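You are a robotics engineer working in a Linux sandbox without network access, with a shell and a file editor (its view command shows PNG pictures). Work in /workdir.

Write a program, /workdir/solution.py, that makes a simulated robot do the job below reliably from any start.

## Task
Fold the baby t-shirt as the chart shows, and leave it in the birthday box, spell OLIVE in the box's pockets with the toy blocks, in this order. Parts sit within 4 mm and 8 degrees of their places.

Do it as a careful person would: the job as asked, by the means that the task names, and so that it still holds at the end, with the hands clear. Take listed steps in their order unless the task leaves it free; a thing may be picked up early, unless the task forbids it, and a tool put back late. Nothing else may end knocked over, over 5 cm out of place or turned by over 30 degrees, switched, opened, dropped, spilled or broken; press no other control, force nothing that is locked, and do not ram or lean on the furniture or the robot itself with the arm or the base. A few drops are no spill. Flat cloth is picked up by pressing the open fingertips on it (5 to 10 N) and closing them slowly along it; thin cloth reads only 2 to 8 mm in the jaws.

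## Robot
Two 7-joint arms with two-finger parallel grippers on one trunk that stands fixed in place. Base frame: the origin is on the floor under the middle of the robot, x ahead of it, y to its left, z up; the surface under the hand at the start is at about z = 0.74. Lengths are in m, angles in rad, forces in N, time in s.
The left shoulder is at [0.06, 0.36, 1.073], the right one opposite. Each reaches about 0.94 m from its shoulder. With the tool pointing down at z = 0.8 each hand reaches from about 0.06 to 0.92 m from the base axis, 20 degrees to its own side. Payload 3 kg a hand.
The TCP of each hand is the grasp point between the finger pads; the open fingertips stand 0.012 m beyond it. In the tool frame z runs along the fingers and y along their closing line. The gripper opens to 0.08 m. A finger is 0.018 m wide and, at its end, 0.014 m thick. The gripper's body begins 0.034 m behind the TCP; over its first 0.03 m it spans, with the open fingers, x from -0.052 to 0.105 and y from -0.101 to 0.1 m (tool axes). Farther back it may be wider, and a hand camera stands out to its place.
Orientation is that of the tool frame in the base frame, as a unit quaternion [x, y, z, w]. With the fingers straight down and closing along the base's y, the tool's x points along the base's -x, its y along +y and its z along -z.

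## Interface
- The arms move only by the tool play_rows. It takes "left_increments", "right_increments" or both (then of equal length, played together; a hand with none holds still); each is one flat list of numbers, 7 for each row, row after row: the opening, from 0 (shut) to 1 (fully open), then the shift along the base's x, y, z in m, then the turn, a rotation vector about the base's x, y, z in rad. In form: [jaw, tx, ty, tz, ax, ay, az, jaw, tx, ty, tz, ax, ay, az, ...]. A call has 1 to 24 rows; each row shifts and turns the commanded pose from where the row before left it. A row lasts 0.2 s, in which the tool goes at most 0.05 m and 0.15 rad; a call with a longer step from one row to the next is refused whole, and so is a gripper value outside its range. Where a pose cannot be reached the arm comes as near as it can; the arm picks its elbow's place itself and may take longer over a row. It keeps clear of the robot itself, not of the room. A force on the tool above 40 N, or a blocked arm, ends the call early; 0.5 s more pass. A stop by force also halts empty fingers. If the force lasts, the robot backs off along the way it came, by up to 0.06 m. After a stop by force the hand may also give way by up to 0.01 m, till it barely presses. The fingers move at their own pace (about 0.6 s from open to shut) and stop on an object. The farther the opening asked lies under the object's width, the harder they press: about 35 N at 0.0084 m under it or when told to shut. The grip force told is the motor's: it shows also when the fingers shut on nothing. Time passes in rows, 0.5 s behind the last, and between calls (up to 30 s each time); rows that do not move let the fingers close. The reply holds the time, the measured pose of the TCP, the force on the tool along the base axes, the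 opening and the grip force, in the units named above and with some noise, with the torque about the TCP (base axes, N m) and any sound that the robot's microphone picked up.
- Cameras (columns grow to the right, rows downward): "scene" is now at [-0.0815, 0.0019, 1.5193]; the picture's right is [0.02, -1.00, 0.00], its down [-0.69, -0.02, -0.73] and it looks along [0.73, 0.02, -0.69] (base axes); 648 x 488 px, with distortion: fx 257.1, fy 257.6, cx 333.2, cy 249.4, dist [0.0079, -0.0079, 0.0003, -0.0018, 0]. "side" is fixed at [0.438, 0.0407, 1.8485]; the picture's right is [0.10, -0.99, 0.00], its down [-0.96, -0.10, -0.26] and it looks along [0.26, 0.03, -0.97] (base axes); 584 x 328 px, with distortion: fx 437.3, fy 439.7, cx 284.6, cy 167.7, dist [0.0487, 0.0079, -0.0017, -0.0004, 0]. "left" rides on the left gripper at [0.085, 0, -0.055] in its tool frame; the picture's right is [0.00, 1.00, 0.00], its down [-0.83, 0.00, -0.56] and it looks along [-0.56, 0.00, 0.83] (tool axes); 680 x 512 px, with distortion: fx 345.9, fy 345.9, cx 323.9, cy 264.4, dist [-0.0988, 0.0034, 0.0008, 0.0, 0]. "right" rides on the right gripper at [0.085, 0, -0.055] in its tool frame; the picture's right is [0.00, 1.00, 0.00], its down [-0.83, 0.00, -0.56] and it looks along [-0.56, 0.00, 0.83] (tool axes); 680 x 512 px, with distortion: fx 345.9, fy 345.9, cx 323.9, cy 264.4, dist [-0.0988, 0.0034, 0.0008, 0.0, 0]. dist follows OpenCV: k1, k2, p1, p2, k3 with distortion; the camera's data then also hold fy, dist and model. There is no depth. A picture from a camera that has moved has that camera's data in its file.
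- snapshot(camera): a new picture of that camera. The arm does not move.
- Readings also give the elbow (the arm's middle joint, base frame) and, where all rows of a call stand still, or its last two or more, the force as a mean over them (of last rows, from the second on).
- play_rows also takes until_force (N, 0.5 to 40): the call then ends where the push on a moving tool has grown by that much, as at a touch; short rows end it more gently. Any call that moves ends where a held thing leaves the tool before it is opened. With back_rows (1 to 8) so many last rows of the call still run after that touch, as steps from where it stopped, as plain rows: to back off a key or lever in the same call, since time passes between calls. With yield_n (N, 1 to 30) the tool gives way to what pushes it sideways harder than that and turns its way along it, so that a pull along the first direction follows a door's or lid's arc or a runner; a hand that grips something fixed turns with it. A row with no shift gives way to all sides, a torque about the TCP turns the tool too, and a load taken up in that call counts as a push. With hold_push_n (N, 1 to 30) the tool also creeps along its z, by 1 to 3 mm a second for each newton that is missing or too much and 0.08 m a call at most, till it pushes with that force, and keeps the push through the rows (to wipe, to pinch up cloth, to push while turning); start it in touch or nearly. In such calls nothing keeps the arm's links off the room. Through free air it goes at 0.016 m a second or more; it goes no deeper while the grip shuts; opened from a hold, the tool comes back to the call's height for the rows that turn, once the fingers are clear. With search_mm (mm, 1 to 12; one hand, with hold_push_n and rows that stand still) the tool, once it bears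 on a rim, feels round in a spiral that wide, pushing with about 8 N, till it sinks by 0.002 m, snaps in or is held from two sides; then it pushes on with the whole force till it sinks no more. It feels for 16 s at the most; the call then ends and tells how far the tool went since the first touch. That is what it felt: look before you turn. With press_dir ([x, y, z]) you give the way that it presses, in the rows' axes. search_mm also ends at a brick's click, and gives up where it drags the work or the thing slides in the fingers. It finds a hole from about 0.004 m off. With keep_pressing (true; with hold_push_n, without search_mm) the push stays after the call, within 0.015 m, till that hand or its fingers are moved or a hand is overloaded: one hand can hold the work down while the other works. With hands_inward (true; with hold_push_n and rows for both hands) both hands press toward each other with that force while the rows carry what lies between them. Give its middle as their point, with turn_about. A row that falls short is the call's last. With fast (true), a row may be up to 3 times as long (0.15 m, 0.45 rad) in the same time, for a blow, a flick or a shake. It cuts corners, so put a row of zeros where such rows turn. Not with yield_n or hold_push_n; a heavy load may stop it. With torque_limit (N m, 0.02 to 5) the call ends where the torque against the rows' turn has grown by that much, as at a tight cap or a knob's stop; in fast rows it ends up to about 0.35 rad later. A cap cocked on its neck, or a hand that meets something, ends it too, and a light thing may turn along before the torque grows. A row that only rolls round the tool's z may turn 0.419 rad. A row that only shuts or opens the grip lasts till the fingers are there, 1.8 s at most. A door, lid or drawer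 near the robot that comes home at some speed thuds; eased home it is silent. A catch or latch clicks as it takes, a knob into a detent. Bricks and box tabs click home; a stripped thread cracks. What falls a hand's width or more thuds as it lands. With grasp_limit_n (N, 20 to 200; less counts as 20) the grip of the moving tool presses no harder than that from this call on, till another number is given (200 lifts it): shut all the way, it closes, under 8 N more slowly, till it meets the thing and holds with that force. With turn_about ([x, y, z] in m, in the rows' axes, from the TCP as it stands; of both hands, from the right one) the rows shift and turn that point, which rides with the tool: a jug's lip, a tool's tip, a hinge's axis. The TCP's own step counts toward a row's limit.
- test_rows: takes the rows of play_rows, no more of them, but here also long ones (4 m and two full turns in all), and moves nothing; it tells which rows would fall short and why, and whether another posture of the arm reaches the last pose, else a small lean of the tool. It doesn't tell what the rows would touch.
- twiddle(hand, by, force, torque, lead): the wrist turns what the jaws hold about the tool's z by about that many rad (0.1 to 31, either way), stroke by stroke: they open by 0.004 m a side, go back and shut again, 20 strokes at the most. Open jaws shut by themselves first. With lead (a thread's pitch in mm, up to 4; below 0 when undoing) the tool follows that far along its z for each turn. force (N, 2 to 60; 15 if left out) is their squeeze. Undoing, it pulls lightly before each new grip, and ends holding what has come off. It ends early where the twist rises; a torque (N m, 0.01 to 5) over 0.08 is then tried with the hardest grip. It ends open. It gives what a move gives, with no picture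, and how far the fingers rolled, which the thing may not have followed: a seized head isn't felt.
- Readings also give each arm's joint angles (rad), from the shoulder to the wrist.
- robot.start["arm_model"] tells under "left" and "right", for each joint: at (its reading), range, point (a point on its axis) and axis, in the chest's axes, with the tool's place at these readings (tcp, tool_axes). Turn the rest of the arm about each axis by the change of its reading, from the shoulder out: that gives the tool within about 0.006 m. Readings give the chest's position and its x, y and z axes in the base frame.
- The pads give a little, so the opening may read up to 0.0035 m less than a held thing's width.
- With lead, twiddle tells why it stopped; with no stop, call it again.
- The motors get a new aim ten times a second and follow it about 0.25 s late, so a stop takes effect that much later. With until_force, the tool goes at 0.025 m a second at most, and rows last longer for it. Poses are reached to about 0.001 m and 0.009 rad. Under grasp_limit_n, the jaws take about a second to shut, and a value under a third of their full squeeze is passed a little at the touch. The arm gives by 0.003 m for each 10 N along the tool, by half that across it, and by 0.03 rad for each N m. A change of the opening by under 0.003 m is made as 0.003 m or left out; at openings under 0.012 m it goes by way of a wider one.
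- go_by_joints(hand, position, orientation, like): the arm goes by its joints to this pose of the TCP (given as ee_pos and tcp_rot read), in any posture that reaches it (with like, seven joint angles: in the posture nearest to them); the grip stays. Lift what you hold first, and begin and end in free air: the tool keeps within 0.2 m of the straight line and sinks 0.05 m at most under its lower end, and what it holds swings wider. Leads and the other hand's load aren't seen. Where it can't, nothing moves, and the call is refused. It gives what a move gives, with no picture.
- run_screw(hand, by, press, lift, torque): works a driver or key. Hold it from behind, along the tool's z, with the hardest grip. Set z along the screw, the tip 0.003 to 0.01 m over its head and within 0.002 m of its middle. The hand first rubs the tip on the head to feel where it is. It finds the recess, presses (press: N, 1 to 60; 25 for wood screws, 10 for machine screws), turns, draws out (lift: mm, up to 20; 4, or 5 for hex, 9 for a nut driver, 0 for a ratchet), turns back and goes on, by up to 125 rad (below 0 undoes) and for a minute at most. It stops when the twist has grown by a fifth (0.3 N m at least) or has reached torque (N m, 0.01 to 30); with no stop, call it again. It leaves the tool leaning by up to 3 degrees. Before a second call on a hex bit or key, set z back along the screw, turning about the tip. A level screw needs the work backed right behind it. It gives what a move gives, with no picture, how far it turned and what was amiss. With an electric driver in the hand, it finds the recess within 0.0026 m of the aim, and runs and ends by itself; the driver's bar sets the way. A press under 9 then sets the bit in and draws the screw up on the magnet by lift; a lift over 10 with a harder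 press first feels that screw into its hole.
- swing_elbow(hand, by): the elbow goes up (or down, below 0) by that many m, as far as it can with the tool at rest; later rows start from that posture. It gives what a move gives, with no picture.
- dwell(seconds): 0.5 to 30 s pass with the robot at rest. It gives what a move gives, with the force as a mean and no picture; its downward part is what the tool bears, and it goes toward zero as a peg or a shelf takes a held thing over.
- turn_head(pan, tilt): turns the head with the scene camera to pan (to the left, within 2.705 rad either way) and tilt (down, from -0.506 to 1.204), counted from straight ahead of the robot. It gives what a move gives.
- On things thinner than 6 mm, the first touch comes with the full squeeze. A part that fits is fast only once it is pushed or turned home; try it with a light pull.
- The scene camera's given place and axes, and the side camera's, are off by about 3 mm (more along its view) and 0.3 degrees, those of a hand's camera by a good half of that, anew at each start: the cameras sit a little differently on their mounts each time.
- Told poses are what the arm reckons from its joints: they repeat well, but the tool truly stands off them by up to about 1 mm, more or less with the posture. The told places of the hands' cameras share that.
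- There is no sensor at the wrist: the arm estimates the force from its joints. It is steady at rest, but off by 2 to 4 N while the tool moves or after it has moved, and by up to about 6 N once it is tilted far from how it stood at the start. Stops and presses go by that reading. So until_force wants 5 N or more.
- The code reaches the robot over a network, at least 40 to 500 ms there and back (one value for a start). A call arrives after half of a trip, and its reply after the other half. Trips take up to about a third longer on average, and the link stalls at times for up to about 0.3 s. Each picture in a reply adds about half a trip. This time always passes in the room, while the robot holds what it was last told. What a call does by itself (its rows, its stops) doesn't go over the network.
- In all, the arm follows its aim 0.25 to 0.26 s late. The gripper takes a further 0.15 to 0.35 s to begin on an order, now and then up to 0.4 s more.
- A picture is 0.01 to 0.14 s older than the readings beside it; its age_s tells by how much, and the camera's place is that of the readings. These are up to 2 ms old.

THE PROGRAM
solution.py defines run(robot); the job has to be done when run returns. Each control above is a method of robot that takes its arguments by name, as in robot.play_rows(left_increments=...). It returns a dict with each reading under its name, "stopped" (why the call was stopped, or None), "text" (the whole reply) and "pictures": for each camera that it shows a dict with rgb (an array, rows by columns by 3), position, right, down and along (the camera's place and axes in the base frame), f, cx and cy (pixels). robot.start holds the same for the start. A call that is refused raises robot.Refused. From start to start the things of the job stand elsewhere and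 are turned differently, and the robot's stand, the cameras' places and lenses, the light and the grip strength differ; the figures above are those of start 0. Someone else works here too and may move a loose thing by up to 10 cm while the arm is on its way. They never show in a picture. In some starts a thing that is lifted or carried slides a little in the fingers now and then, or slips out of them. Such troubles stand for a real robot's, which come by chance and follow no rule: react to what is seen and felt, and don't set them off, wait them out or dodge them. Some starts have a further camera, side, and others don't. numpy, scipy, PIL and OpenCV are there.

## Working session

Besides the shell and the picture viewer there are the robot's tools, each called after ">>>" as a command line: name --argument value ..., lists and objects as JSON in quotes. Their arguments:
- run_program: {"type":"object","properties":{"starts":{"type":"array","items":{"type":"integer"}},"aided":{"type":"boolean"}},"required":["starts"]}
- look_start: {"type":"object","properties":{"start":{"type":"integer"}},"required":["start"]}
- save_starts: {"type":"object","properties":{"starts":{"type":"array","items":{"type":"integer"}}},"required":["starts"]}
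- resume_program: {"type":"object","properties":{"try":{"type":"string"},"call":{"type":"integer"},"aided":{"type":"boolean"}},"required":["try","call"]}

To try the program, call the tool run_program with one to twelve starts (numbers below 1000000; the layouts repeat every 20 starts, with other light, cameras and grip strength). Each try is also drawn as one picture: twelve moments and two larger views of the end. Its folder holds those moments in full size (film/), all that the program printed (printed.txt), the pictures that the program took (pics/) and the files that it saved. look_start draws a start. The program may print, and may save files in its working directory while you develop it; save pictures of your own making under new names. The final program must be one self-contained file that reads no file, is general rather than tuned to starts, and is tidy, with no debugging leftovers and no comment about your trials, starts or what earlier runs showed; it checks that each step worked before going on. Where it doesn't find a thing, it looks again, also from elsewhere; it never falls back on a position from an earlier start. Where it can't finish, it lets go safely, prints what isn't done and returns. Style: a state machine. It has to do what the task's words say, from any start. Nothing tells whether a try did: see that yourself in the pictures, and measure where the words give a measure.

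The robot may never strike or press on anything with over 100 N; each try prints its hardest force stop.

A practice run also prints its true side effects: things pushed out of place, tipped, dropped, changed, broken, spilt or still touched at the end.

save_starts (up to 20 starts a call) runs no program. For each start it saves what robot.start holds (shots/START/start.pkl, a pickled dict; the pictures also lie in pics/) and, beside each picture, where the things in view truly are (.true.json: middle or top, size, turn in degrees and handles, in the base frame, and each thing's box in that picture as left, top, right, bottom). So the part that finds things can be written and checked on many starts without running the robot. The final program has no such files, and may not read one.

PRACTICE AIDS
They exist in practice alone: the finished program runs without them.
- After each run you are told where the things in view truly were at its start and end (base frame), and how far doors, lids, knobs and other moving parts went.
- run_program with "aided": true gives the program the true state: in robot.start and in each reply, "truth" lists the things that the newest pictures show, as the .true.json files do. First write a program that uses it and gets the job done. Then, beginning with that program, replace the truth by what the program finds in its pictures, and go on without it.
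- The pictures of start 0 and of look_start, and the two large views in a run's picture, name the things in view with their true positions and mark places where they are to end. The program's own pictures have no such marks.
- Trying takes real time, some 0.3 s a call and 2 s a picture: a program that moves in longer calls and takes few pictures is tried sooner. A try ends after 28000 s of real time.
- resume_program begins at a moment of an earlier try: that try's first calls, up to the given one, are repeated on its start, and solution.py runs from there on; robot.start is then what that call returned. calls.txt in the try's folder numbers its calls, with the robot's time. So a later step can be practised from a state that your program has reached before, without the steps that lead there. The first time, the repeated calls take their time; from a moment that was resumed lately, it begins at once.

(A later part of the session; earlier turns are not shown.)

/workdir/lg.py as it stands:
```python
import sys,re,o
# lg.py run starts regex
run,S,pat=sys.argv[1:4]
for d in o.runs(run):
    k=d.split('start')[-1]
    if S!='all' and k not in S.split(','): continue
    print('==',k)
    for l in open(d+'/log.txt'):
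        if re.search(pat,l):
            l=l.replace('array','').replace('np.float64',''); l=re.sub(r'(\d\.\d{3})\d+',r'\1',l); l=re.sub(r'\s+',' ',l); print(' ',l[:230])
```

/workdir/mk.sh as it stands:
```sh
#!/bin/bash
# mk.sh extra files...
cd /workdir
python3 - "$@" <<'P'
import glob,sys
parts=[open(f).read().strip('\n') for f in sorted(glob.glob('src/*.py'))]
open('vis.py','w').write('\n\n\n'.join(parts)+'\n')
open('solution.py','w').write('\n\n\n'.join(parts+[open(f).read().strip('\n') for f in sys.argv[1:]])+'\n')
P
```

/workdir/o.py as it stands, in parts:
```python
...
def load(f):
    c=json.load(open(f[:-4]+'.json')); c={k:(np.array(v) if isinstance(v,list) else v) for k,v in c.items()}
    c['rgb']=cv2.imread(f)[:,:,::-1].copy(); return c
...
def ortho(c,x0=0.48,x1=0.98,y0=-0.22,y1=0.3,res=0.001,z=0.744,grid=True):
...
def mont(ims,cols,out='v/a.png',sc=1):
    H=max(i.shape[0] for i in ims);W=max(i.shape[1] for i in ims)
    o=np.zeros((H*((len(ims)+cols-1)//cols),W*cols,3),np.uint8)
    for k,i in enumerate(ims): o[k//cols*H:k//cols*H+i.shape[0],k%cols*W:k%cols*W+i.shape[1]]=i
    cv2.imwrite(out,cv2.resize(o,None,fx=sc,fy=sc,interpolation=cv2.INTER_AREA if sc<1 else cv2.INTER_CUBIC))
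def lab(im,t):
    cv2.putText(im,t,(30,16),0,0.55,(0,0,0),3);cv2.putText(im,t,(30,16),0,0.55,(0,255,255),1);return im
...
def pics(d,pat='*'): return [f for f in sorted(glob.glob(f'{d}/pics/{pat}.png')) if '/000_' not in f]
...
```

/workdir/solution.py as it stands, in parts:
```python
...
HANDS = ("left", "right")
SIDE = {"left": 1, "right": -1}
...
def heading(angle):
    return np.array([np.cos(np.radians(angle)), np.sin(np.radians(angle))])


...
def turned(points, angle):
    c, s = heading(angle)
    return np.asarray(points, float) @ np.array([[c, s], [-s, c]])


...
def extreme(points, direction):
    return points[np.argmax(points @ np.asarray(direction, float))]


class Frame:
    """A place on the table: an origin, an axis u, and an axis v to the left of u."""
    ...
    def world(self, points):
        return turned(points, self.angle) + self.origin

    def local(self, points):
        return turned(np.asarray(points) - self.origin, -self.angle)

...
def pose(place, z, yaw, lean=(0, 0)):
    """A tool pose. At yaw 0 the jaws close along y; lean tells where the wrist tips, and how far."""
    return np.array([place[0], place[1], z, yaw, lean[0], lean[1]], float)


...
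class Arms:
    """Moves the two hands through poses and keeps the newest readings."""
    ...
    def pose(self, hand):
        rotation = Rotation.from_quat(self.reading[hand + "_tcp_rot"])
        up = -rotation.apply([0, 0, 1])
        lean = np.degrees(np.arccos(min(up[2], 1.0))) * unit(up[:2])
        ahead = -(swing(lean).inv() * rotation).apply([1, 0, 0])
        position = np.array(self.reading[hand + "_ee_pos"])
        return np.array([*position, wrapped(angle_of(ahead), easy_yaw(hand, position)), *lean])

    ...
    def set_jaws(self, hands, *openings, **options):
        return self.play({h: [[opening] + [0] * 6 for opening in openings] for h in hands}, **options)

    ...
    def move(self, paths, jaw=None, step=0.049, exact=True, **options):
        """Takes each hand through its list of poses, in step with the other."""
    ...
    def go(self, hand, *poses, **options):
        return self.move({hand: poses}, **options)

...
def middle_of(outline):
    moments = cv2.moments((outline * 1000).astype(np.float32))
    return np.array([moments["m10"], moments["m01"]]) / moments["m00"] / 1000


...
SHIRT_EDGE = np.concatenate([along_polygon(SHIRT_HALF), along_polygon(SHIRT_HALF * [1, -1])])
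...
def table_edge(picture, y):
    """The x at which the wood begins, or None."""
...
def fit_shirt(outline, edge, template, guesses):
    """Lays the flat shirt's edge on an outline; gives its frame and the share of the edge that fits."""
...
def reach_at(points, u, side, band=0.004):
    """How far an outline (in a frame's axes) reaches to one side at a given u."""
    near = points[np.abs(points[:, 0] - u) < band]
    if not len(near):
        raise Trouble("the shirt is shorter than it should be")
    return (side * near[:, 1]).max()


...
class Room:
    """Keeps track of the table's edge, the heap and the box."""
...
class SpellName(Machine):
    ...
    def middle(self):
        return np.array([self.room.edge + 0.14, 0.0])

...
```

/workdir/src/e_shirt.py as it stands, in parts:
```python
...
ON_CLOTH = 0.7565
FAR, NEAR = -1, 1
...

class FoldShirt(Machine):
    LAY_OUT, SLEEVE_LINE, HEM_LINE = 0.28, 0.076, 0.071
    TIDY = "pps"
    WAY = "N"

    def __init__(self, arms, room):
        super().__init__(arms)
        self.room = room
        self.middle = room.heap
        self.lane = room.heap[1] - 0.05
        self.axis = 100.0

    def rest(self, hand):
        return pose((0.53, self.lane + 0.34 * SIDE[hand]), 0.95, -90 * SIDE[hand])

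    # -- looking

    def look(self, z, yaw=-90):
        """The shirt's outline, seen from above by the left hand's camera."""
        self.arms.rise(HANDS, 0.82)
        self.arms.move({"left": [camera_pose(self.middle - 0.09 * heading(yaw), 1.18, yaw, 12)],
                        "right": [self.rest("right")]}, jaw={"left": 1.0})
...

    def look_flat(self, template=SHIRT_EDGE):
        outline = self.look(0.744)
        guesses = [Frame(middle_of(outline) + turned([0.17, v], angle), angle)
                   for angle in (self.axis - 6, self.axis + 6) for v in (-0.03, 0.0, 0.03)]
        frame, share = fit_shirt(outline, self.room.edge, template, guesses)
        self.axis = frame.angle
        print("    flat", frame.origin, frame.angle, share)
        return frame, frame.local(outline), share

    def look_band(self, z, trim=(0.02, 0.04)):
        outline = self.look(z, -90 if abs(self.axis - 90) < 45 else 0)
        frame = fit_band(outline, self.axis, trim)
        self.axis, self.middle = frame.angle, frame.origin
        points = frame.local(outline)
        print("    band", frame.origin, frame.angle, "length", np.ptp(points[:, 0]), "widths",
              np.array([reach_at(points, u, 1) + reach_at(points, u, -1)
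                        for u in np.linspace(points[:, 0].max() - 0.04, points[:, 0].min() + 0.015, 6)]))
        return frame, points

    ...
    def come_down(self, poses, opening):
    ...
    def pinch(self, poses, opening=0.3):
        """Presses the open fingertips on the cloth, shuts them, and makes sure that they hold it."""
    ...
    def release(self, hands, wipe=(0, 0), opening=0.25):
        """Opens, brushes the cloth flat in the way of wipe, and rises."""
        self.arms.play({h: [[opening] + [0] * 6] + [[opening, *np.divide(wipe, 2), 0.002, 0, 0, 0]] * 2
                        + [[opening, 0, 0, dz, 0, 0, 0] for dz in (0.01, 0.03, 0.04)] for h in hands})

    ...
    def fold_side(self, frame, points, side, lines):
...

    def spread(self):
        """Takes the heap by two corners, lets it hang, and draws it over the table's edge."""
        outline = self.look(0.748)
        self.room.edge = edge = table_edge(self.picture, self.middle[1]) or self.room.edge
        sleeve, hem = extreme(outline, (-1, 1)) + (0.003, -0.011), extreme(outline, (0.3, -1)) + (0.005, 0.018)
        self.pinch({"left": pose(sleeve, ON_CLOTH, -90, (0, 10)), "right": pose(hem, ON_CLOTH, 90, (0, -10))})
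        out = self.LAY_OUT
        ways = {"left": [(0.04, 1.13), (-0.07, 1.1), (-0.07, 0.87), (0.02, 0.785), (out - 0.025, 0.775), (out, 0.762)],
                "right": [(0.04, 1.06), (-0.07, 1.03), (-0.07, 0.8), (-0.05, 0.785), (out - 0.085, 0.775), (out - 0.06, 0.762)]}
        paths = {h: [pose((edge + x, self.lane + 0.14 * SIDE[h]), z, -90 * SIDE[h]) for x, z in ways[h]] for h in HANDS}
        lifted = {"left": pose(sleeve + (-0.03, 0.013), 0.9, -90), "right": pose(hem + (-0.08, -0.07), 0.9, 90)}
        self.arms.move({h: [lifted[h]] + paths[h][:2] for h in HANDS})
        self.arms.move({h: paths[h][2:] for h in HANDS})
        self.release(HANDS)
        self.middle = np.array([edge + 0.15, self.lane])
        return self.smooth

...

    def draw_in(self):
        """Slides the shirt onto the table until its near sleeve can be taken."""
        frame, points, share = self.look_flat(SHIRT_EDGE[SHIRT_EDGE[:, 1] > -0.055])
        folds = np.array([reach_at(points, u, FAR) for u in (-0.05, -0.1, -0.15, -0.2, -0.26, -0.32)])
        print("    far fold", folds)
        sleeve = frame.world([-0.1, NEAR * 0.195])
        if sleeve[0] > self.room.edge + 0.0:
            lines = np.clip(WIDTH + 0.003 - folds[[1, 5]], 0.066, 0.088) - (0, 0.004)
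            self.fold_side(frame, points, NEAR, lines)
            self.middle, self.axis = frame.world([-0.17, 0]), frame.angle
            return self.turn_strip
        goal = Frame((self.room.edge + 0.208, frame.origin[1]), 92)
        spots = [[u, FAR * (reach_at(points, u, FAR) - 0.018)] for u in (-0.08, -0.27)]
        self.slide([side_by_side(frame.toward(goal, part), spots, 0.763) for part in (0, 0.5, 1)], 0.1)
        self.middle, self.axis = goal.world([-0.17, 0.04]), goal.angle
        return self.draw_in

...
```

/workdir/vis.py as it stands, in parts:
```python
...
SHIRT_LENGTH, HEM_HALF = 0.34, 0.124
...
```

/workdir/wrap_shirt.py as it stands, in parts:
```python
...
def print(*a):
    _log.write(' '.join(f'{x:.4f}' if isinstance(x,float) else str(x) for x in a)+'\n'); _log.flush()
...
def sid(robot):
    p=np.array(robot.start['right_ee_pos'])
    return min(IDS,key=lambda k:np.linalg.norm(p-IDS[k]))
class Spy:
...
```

View /workdir/v/a.png

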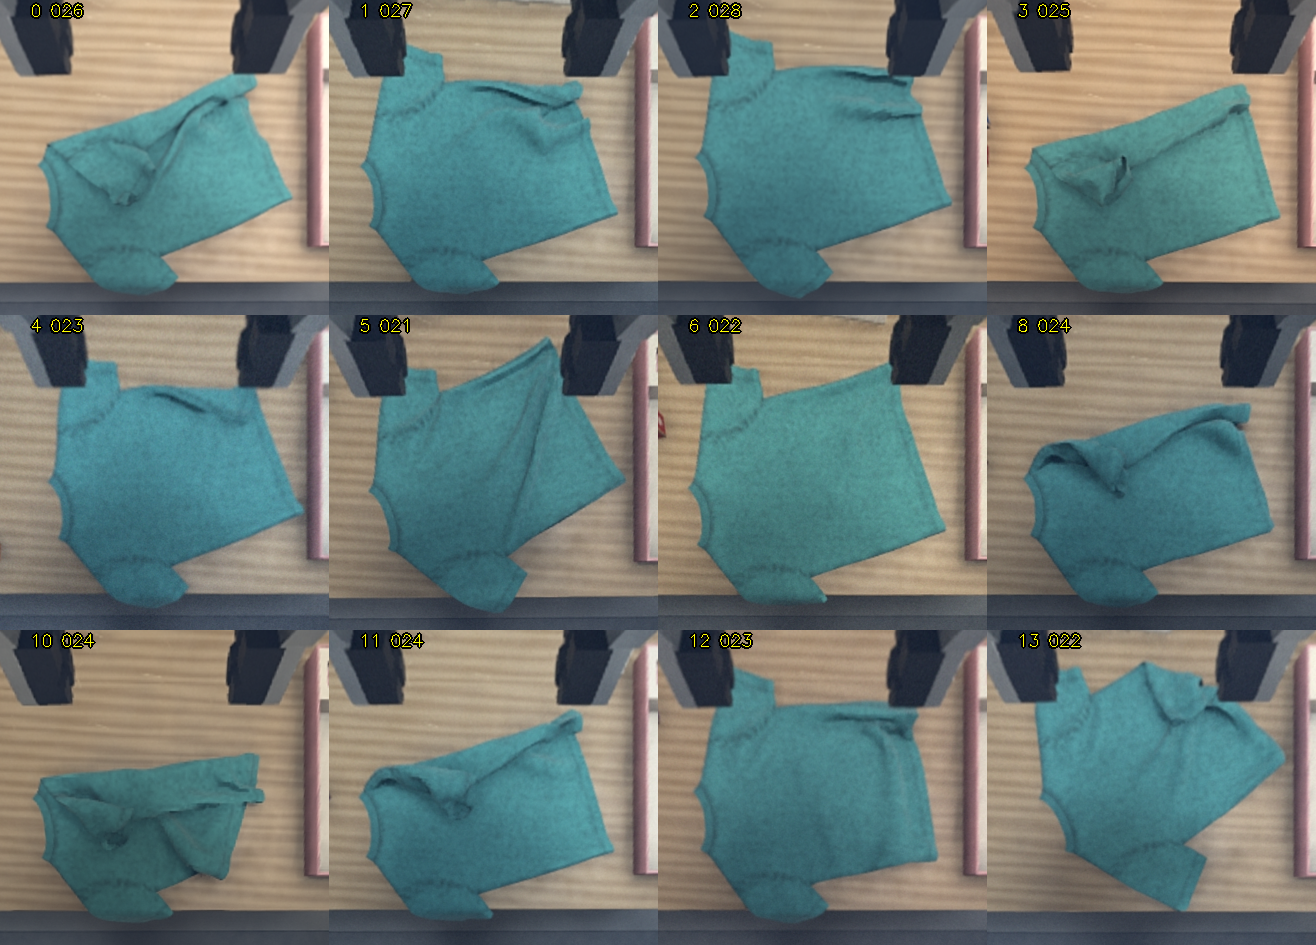

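```bash
cd /workdir && for d in $(ls -d runs/009_start{0,8,10,11,12}); do echo $d; grep -m2 -n -i "pinch" $d/log.txt | cut -c1-260; done; python3 lg.py 013 all 'pinch' | awk '/==/{print; n=0; next} n++<1' | cut -c1-200 | paste - - ; cat > t10.py <<'E'
import o
ims=[]
for k in (0,4,6):
    fs=o.pics(f'runs/013_start{k}')
    c=o.load(fs[0]); ims.append(o.lab(o.ortho(c,x0=0.66,x1=0.9,y0=-0.03,y1=0.21,res=0.0004,z=0.748),f'{k} heap'))
for k in (0,4,6):
    fs=o.pics(f'runs/013_start{k}')
    c=o.load(fs[1]); ims.append(o.lab(o.ortho(c,x0=0.6,x1=0.84,y0=-0.16,y1=0.08,res=0.0004,z=0.748),f'{k} spread'))
o.mont(ims,3)
E
python3 t10.py
```

```text
runs/009_start0
runs/009_start10
runs/009_start11
runs/009_start12
runs/009_start8
== 0	   pinch {'left': (([ 0.693, 0.160, 0.756, -89.918, -0.088, 9.816]), 0.001, 35.1), 'right': (([ 0.736, 0.010, 0.756, 89.837, 0.310, -10.227]), 0.003, 34.8)} 
== 1	   pinch {'left': (([ 0.694, 0.159, 0.757, -90.244 , 0.102, 9.977]), 0.001, 39.7), 'right': (([ 0.737, 0.008, 0.756 , 90. , 0.081, -9.985]), 0.003, 39.2)} 
== 2	   pinch {'left': (([ 0.696, 0.160, 0.757, -90.081, 0.007 , 9.897]), 0.001, 29.2), 'right': (([ 0.739, 0.008, 0.758, 90.081, 0.169, -10.058]), 0.003, 28.6)} 
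== 3	   pinch {'left': (([ 0.696 , 0.158, 0.756, -89.756 , -0.345, 9.735]), 0.001, 28.1), 'right': (([ 0.736, 0.007, 0.756 , 90. , 0.081, -9.985]), 0.003, 28.1)} 
== 4	   pinch {'left': (([ 0.698 , 0.159, 0.757, -90.325, -0.295, 10.228]), 0.002, 21.7), 'right': (([ 0.740, 0.007, 0.756, 89.918, -0.250, -9.816]), 0.002, 22.5)} 
== 5	   pinch {'left': (([ 0.694, 0.160, 0.754, -89.918, -0.331, 9.735]), 0.001, 22.1), 'right': (([ 0.74 , 0.010, 0.755, 89.918, 0.398, -9.978]), 0.003, 22.1)} 
== 6	   pinch {'left': (([ 0.694, 0.157, 0.756, -90.081, -0.398, 9.978]), 0.001, 44.2), 'right': (([ 0.738, 0.008 , 0.756, 90.081, 0.412, -9.977]), 0.003, 43.7)} 
== 8	   pinch {'left': (([ 0.695, 0.158, 0.755, -89.837, -0.664, 10.387]), 0.001, 23.2), 'right': (([ 0.737, 0.006, 0.758 , 90.081, 0.493, -10.219]), 0.004, 5.9)} 
== 10	   pinch {'left': (([ 0.694 , 0.156, 0.755, -89.918, -0.250, 10.139]), 0.001, 36.8), 'right': (([ 0.739 , 0.007, 0.758, 89.756 , -0.020, -9.735]), 0.004, 10.2)} 
== 11	   pinch {'left': (([ 0.696, 0.159, 0.757, -90.244 , 0.102, 9.977]), 0.001, 36.7), 'right': (([ 0.740, 0.007, 0.756, 89.918, 0.073, -10.139]), 0.003, 37.5)} 
== 12	   pinch {'left': (([ 0.697 , 0.161, 0.757, -90. , -0.081, 10.146]), 0.001, 33.0), 'right': (([ 0.738, 0.009, 0.758, 90.162, 0.258, -10.307]), 0.004, 7.4)} 
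== 13	   pinch {'left': (([ 0.695 , 0.158, 0.756, -89.918, -0.493, 10.058]), 0.001, 33.1), 'right': (([ 0.737, 0.007, 0.758, 89.918, 0.074, -9.655]), 0.004, 9.8)} 
```

View /workdir/v/a.png

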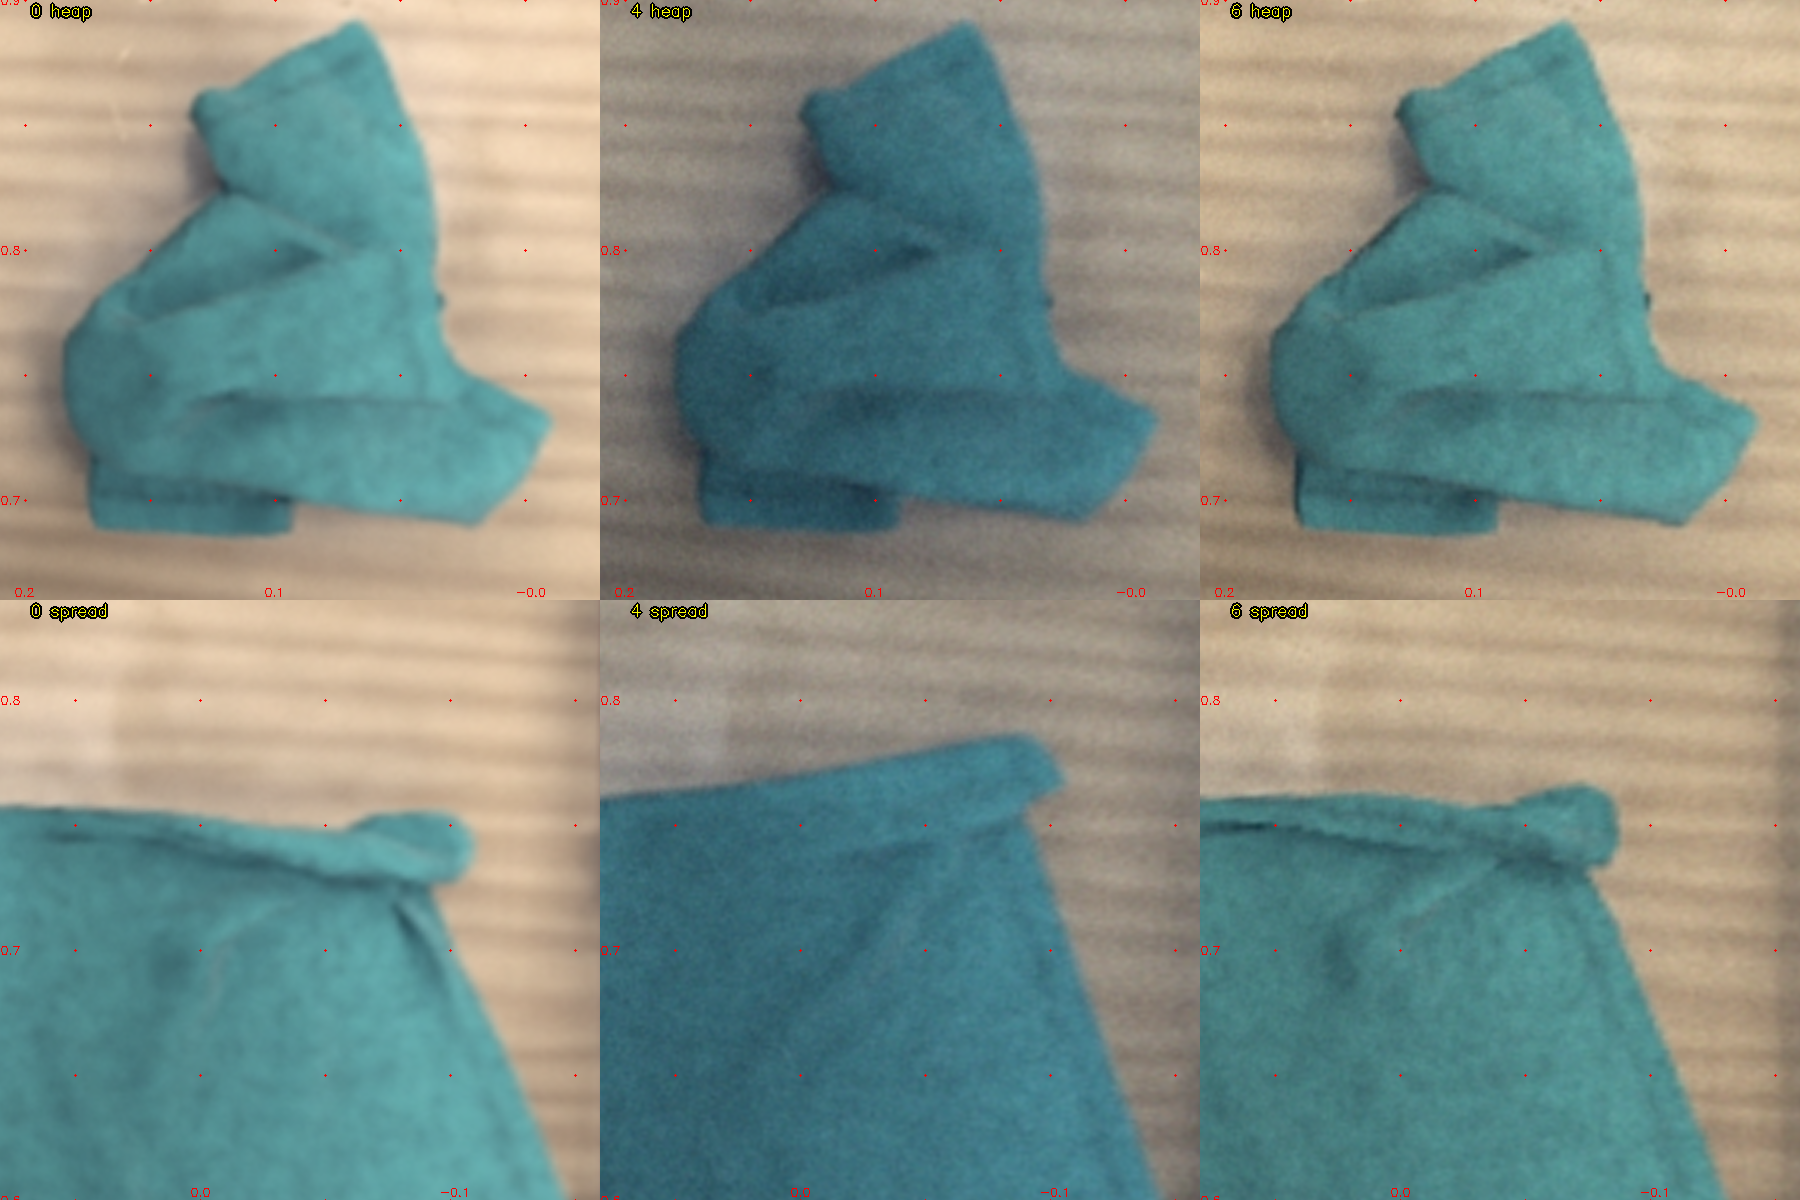

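```bash
cd /workdir && cp src/e_shirt.py e_shirt_013.py && python3 - <<'E'
s=open('src/e_shirt.py').read()
a=s.index('class FoldShirt'); b=s.index('    def rest(self, hand):')
s=s[:a]+'''class FoldShirt(Machine):
    LAY_OUT, SLEEVE_LINE, HEM_LINE = 0.28, 0.076, 0.071
    SPREAD = (0.28, 0.07, 0.06)
    TIDY = []
    STOP = None
    WAY = "R"

    def __init__(self, arms, room):
        super().__init__(arms, room)
        self.middle = room.heap
        self.lane = room.heap[1] - 0.05
        self.axis = 100.0

'''+s[b:]
a=s.index('    def look_flat'); b=s.index('    def look_band')
s=s[:a]+'''    def look_flat(self, template=SHIRT_EDGE):
        """The outline, and the frames of the shirt's upper and lower part, which may lie bent to each other."""
        outline, edge = self.look(0.744), self.room.edge
        guesses = [Frame(middle_of(outline) + turned([0.17, v], angle), angle)
                   for angle in (self.axis - 6, self.axis + 6) for v in (-0.03, 0.0, 0.03)]
        whole = fit_shirt(outline, edge, template, guesses)[0]
        upper, upper_share = fit_shirt(outline, edge, template[template[:, 0] > -0.16], [whole])
        guesses = [Frame(upper.world([-0.14, v]) + 0.14 * heading(upper.angle + bend), upper.angle + bend)
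                   for bend in (0, 8, 16) for v in (0, 0.015)]
        lower, lower_share = fit_shirt(outline, edge, template[(template[:, 0] < -0.2) & (template[:, 1] > -0.04)], guesses)
        self.axis = whole.angle
        print("    flat", upper.origin, upper.angle, upper_share, lower.origin, lower.angle, lower_share)
        return outline, upper, lower, min(upper_share, lower_share)

'''+s[b:]
a=s.index('    def spread(self)'); b=s.index('    def draw_in')
s=s[:a]+'''    def lay_out(self, sleeve, hem):
        """Takes the shirt by a sleeve and the hem's corner below it, lets it hang, and draws it over the table's edge."""
        self.pinch({"left": pose(sleeve, ON_CLOTH, -90, (0, 10)), "right": pose(hem, ON_CLOTH, 90, (0, -10))})
        edge, out, (apart, d, e) = self.room.edge, self.LAY_OUT, self.SPREAD
        ways = {"left": [(0.04, 1.06 + d), (-0.07, 1.03 + d), (-0.07, 0.8 + d), (d - 0.05, 0.785), (out - 0.025, 0.775), (out, 0.762)],
                "right": [(0.04, 1.06), (-0.07, 1.03), (-0.07, 0.8), (-0.05, 0.785), (out - e - 0.025, 0.775), (out - e, 0.762)]}
        paths = {h: [pose((edge + x, self.lane + apart / 2 * SIDE[h]), z, -90 * SIDE[h]) for x, z in ways[h]] for h in HANDS}
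        lifted = {"left": pose((edge + 0.14, sleeve[1] + 0.013), 0.9, -90),
                  "right": pose((edge + 0.14, min(hem[1], sleeve[1] - 0.22)), 0.9, 90)}
        self.arms.move({h: [lifted[h]] + paths[h][:2] for h in HANDS})
        self.arms.move({h: paths[h][2:] for h in HANDS})
        self.release(HANDS)
        self.middle = np.array([edge + 0.15, self.lane])

    def spread(self):
        outline = self.look(0.748)
        self.room.edge = table_edge(self.picture, self.middle[1]) or self.room.edge
        self.lay_out(extreme(outline, (-1, 1)) + (0.003, -0.011), extreme(outline, (0.3, -1)) + self.HEM_GRIP)
        return self.smooth

    HEM_GRIP = (0.005, 0.018)

    def smooth(self):
        """Strokes out the far corner of the hem if it lies curled."""
        outline, upper, lower, share = self.look_flat()
        points = lower.local(outline)
        reach = reach_at(points, -0.322, FAR)
        print("    far corner", np.array([reach_at(points, u, FAR) for u in (-0.2, -0.25, -0.29, -0.322)]), points[:, 0].min())
        tries = self.visits["smooth"] - 1
        if tries >= len(self.TIDY):
            if self.STOP:
                return None
            self.fold_side(outline, upper, lower, FAR, (self.SLEEVE_LINE, self.HEM_LINE))
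            return self.draw_in
        kind, *how = self.TIDY[tries]
        at = lambda u, v, z: pose(lower.world([u, FAR * v]), z, lower.angle + 90 * (kind != "t"))
        if kind == "r":
            tip = extreme(outline, upper.world([0.5, -1]) - upper.origin)
            corner = extreme(outline, lower.world([-1, -0.7]) - lower.origin)
            self.lay_out(tip + turned([-0.012, 0.007], upper.angle), corner + turned(how, lower.angle))
            return self.smooth
        z, opening, u, anchored = how
        at = lambda u, v, z: pose(lower.world([u, FAR * v]), z, lower.angle - 90 * (kind == "w"))
        start = {"right": at(u, min(0.04, reach - 0.05), z)}
        if anchored:
            self.come_down(dict(start, left=pose(lower.world([-0.19, 0.02]), 0.756, lower.angle - 180, 8 * lower.u)), opening)
            self.arms.set_jaws(["left"], opening, opening, hold_push_n=6, keep_pressing=True)
        else:
            self.come_down(start, opening)
        self.arms.go("right", at(u, 0.15, z), step=0.02, exact=False)
        print("    stroked", self.arms.pose("right"))
        return self.smooth

'''+s[b:]
open('src/e_shirt.py','w').write(s)
E
cat > exp016.py <<'E'
V={0:dict(TIDY=[('s',0.762,0.0,-0.325,0),('s',0.760,0.0,-0.325,0)]),
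   1:dict(TIDY=[('s',0.760,0.0,-0.328,1),('s',0.760,0.0,-0.28,1)]),
   2:dict(TIDY=[('w',0.7605,0.4,-0.305,1),('w',0.759,0.4,-0.305,1)]),
   3:dict(TIDY=[('w',0.762,0.4,-0.305,0),('w',0.7605,0.4,-0.305,0)]),
   4:dict(TIDY=[('s',0.7605,0.5,-0.322,1),('s',0.759,0.5,-0.322,1)]),
   5:dict(TIDY=[('r',0.008,0.006),('s',0.7605,0.0,-0.325,0)]),
   6:dict(TIDY=[('w',0.7605,0.4,-0.305,0),('r',0.008,0.008)]),
   8:dict(SPREAD=(0.28,0.10,0.10),LAY_OUT=0.3,TIDY=[('w',0.7605,0.4,-0.305,0),('w',0.7605,0.4,-0.305,0)]),
   10:dict(SPREAD=(0.295,0.07,0.06),LAY_OUT=0.3,TIDY=[('w',0.7605,0.8,-0.29,0),('w',0.759,0.8,-0.29,0)]),
   11:dict(SPREAD=(0.26,0.07,0.06),LAY_OUT=0.3,TIDY=[('s',0.7605,0.0,-0.325,0),('s',0.759,0.0,-0.325,0)]),
   12:dict(HEM_GRIP=(0.012,0.012),TIDY=[('w',0.7595,0.4,-0.305,0),('w',0.7595,0.4,-0.305,0)]),
   13:dict(HEM_GRIP=(0.016,0.02),TIDY=[('w',0.764,0.4,-0.305,0),('w',0.761,0.4,-0.305,0)])}
def run(robot):
    k=sid(robot); t0=time.time(); print('exp',k,V[k])
    try:
        arms=Arms(Spy(robot)); room=Room(arms); print(room.heap,room.edge)
        job=FoldShirt(arms,room); job.STOP=1; job.__dict__.update(V[k]); job.run(job.spread)
    except Exception: print(traceback.format_exc())
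    print('real',time.time()-t0)
E
./mk.sh wrap_shirt.py exp016.py && python3 fake2.py "[0,2,5,6,8]" ; cat log.txt | cut -c1-200; sed -n '/def sweep/,/^def /p;/sweep/p' runs/009_start6/solution.py | head
```

```text
exp 0 {'TIDY': [('s', 0.762, 0.0, -0.325, 0), ('s', 0.76, 0.0, -0.325, 0)]}
[0.7697 0.0938] 0.5140
0 s: spread
    pinch {'left': (array([  0.693 ,   0.1548,   0.7565, -90.    ,  -0.    ,  10.    ]), 0.003, 30), 'right': (array([  0.739 ,   0.0048,   0.7565,  90.    ,   0.    , -10.    ]), 0.003, 30)}
15 s: smooth
    flat [0.5997 0.2086] 104.0457 0.9023 [0.5997 0.2086] 104.0636 1.0000
    far corner [0.1225 0.1146 0.1083 0.1034] -0.3401
    stroked [  0.8242  -0.0702   0.762  104.0636  -8.8826  -3.3689]
21 s: smooth
    flat [0.5999 0.2086] 104.0659 0.9023 [0.5999 0.2086] 104.0634 1.0000
    far corner [0.1223 0.1144 0.1081 0.1032] -0.3400
    stroked [  0.8244  -0.0702   0.76   104.0634  -8.8829  -3.3682]
28 s: smooth
    flat [0.5999 0.2087] 103.9765 0.9023 [0.6    0.2086] 104.0415 1.0000
    far corner [0.1223 0.1145 0.1081 0.1032] -0.3399
real 0.7099
exp 2 {'TIDY': [('w', 0.7605, 0.4, -0.305, 1), ('w', 0.759, 0.4, -0.305, 1)]}
[0.7606 0.1036] 0.5160
0 s: spread
    pinch {'left': (array([  0.693 ,   0.1646,   0.7565, -90.    ,  -0.    ,  10.    ]), 0.003, 30), 'right': (array([  0.739 ,   0.0146,   0.7565,  90.    ,   0.    , -10.    ]), 0.003, 30)}
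15 s: smooth
    flat [0.5999 0.2185] 104.0662 0.9117 [0.5996 0.2185] 104.0619 1.0000
    far corner [0.1227 0.1148 0.1084 0.1035] -0.3400
    stroked [  0.8192  -0.041    0.7605  14.0619 -10.6019  -4.4553]
22 s: smooth
    flat [0.5999 0.2185] 103.9849 0.9117 [0.5999 0.2185] 103.9849 1.0000
    far corner [0.1226 0.1148 0.1085 0.1036] -0.3399
    stroked [  0.8192  -0.0412   0.759   13.9849 -10.603   -4.4526]
31 s: smooth
    flat [0.5997 0.2185] 103.9788 0.9117 [0.5998 0.2185] 104.0263 1.0000
    far corner [0.1225 0.1147 0.1084 0.1034] -0.3400
real 0.6360
exp 5 {'TIDY': [('r', 0.008, 0.006), ('s', 0.7605, 0.0, -0.325, 0)]}
[0.7586 0.0987] 0.5100
0 s: spread
    pinch {'left': (array([  0.694 ,   0.1607,   0.7565, -90.    ,  -0.    ,  10.    ]), 0.003, 30), 'right': (array([  0.739 ,   0.0097,   0.7565,  90.    ,  -0.    , -10.    ]), 0.003, 30)}
15 s: smooth
    flat [0.5999 0.2138] 103.9151 0.9117 [0.6001 0.2137] 103.9891 1.0000
    far corner [0.1224 0.1146 0.1083 0.1034] -0.3400
    pinch {'left': (array([  0.8127,   0.1792,   0.7565, -90.    ,  -0.    ,  10.    ]), 0.003, 30), 'right': (array([  0.7715,  -0.0857,   0.7565,  90.    ,  -0.    , -10.    ]), 0.003, 30)}
28 s: smooth
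    flat [0.5997 0.2136] 103.9999 0.9117 [0.5997 0.2136] 104.0190 1.0000
    far corner [0.1226 0.1148 0.1085 0.1036] -0.3400
    stroked [  0.824   -0.0654   0.7605 104.019   -9.3302  -3.5982]
35 s: smooth
    flat [0.5999 0.2136] 104.0779 0.9117 [0.5987 0.2137] 104.2304 1.0000
    far corner [0.1229 0.115  0.1086 0.1036] -0.3407
real 0.6706
exp 6 {'TIDY': [('w', 0.7605, 0.4, -0.305, 0), ('r', 0.008, 0.008)]}
[0.7539 0.1017] 0.5100
0 s: spread
    pinch {'left': (array([  0.694 ,   0.1637,   0.7565, -90.    ,  -0.    ,  10.    ]), 0.003, 30), 'right': (array([  0.739 ,   0.0127,   0.7565,  90.    ,   0.    , -10.    ]), 0.003, 30)}
15 s: smooth
    flat [0.6    0.2168] 103.9231 0.9117 [0.6001 0.2166] 103.9899 1.0000
    far corner [0.1224 0.1146 0.1083 0.1034] -0.3400
    stroked [  0.8193  -0.0431   0.7605  13.9899 -10.6127  -4.4296]
21 s: smooth
    flat [0.5999 0.2166] 104.0376 0.9117 [0.5999 0.2166] 104.0132 1.0000
    far corner [0.1225 0.1147 0.1084 0.1035] -0.3399
    pinch {'left': (array([  0.8127,   0.1821,   0.7565, -90.    ,   0.    ,  10.    ]), 0.003, 30), 'right': (array([  0.7696,  -0.0832,   0.7565,  90.    ,  -0.    , -10.    ]), 0.003, 30)}
37 s: smooth
    flat [0.5997 0.2165] 103.9919 0.9117 [0.5998 0.2166] 104.0328 1.0000
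    far corner [0.1225 0.1147 0.1084 0.1034] -0.3400
real 0.6770
exp 8 {'SPREAD': (0.28, 0.1, 0.1), 'LAY_OUT': 0.3, 'TIDY': [('w', 0.7605, 0.4, -0.305, 0), ('w', 0.7605, 0.4, -0.305, 0)]}
[0.7629 0.1024] 0.5200
0 s: spread
    pinch {'left': (array([  0.694 ,   0.1644,   0.7565, -90.    ,  -0.    ,  10.    ]), 0.003, 30), 'right': (array([  0.739 ,   0.0134,   0.7565,  90.    ,   0.    , -10.    ]), 0.003, 30)}
15 s: smooth
    flat [0.5998 0.2176] 103.8438 0.9117 [0.5979 0.2174] 104.4517 1.0000
    far corner [0.123  0.1148 0.1083 0.103 ] -0.3413
    stroked [  0.8193  -0.0405   0.7605  14.4517 -10.6     -4.4598]
21 s: smooth
    flat [0.5997 0.2171] 104.0663 0.9117 [0.5994 0.2173] 104.0868 1.0000
    far corner [0.1227 0.1148 0.1086 0.1035] -0.3403
    stroked [  0.8191  -0.042    0.7605  14.0868 -10.6068  -4.4436]
29 s: smooth
    flat [0.6    0.2174] 103.9541 0.9117 [0.6    0.2174] 103.9541 1.0000
    far corner [0.1226 0.1148 0.1085 0.1037] -0.3401
real 0.6579
    if o['sweep']:
        r.go('right',([*(p-0.06*v),0.79],q),([*(p-0.06*v),o['sweep']],q),([*(p+0.04*v),o['sweep']],q),step=0.02); r.info('swept',['right'])
   4:dict(s6='c',s7='two',zr=0.80),5:dict(s6='c',s7='two',sweep=0.7595,fw=0.02),6:dict(s6='c',s7='v',sweep=0.762),8:dict(s6='a',s7='u',op6=0.75,H=(0.742,0.003),hy=0,fw=0.02),
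    o=dict(H=(0.738,0.008),hy=90,e=0.06,zr=0.762,wipe=0,wop=0.25,sweep=0,lean=0,fw=0.004,sh=0.05,op6=1.0); o.update(V[k]); print('exp',k,V[k])
```

```bash
cd /workdir && python3 - <<'E'
s=open('src/e_shirt.py').read()
s=s.replace('''        start = {"right": at(u, min(0.04, reach - 0.05), z)}''','''        start = {"right": at(u, min(0.04, 2 * reach - HEM_HALF - 0.022) - (kind == "s") * (0.005 + 0.04 * opening), z)}''')
s=s.replace('''lower.world([-0.19, 0.02])''','''lower.world([-0.19 if kind == "s" else -0.135, 0.02])''')
s=s.replace('''        at = lambda u, v, z: pose(lower.world([u, FAR * v]), z, lower.angle + 90 * (kind != "t"))\n''','')
open('src/e_shirt.py','w').write(s)
E
./mk.sh wrap_shirt.py exp016.py && python3 fake2.py "[0,1,2,3,4,5,6,8,10,11,12,13]" ; grep -c Traceback log.txt
```

```text
0
```

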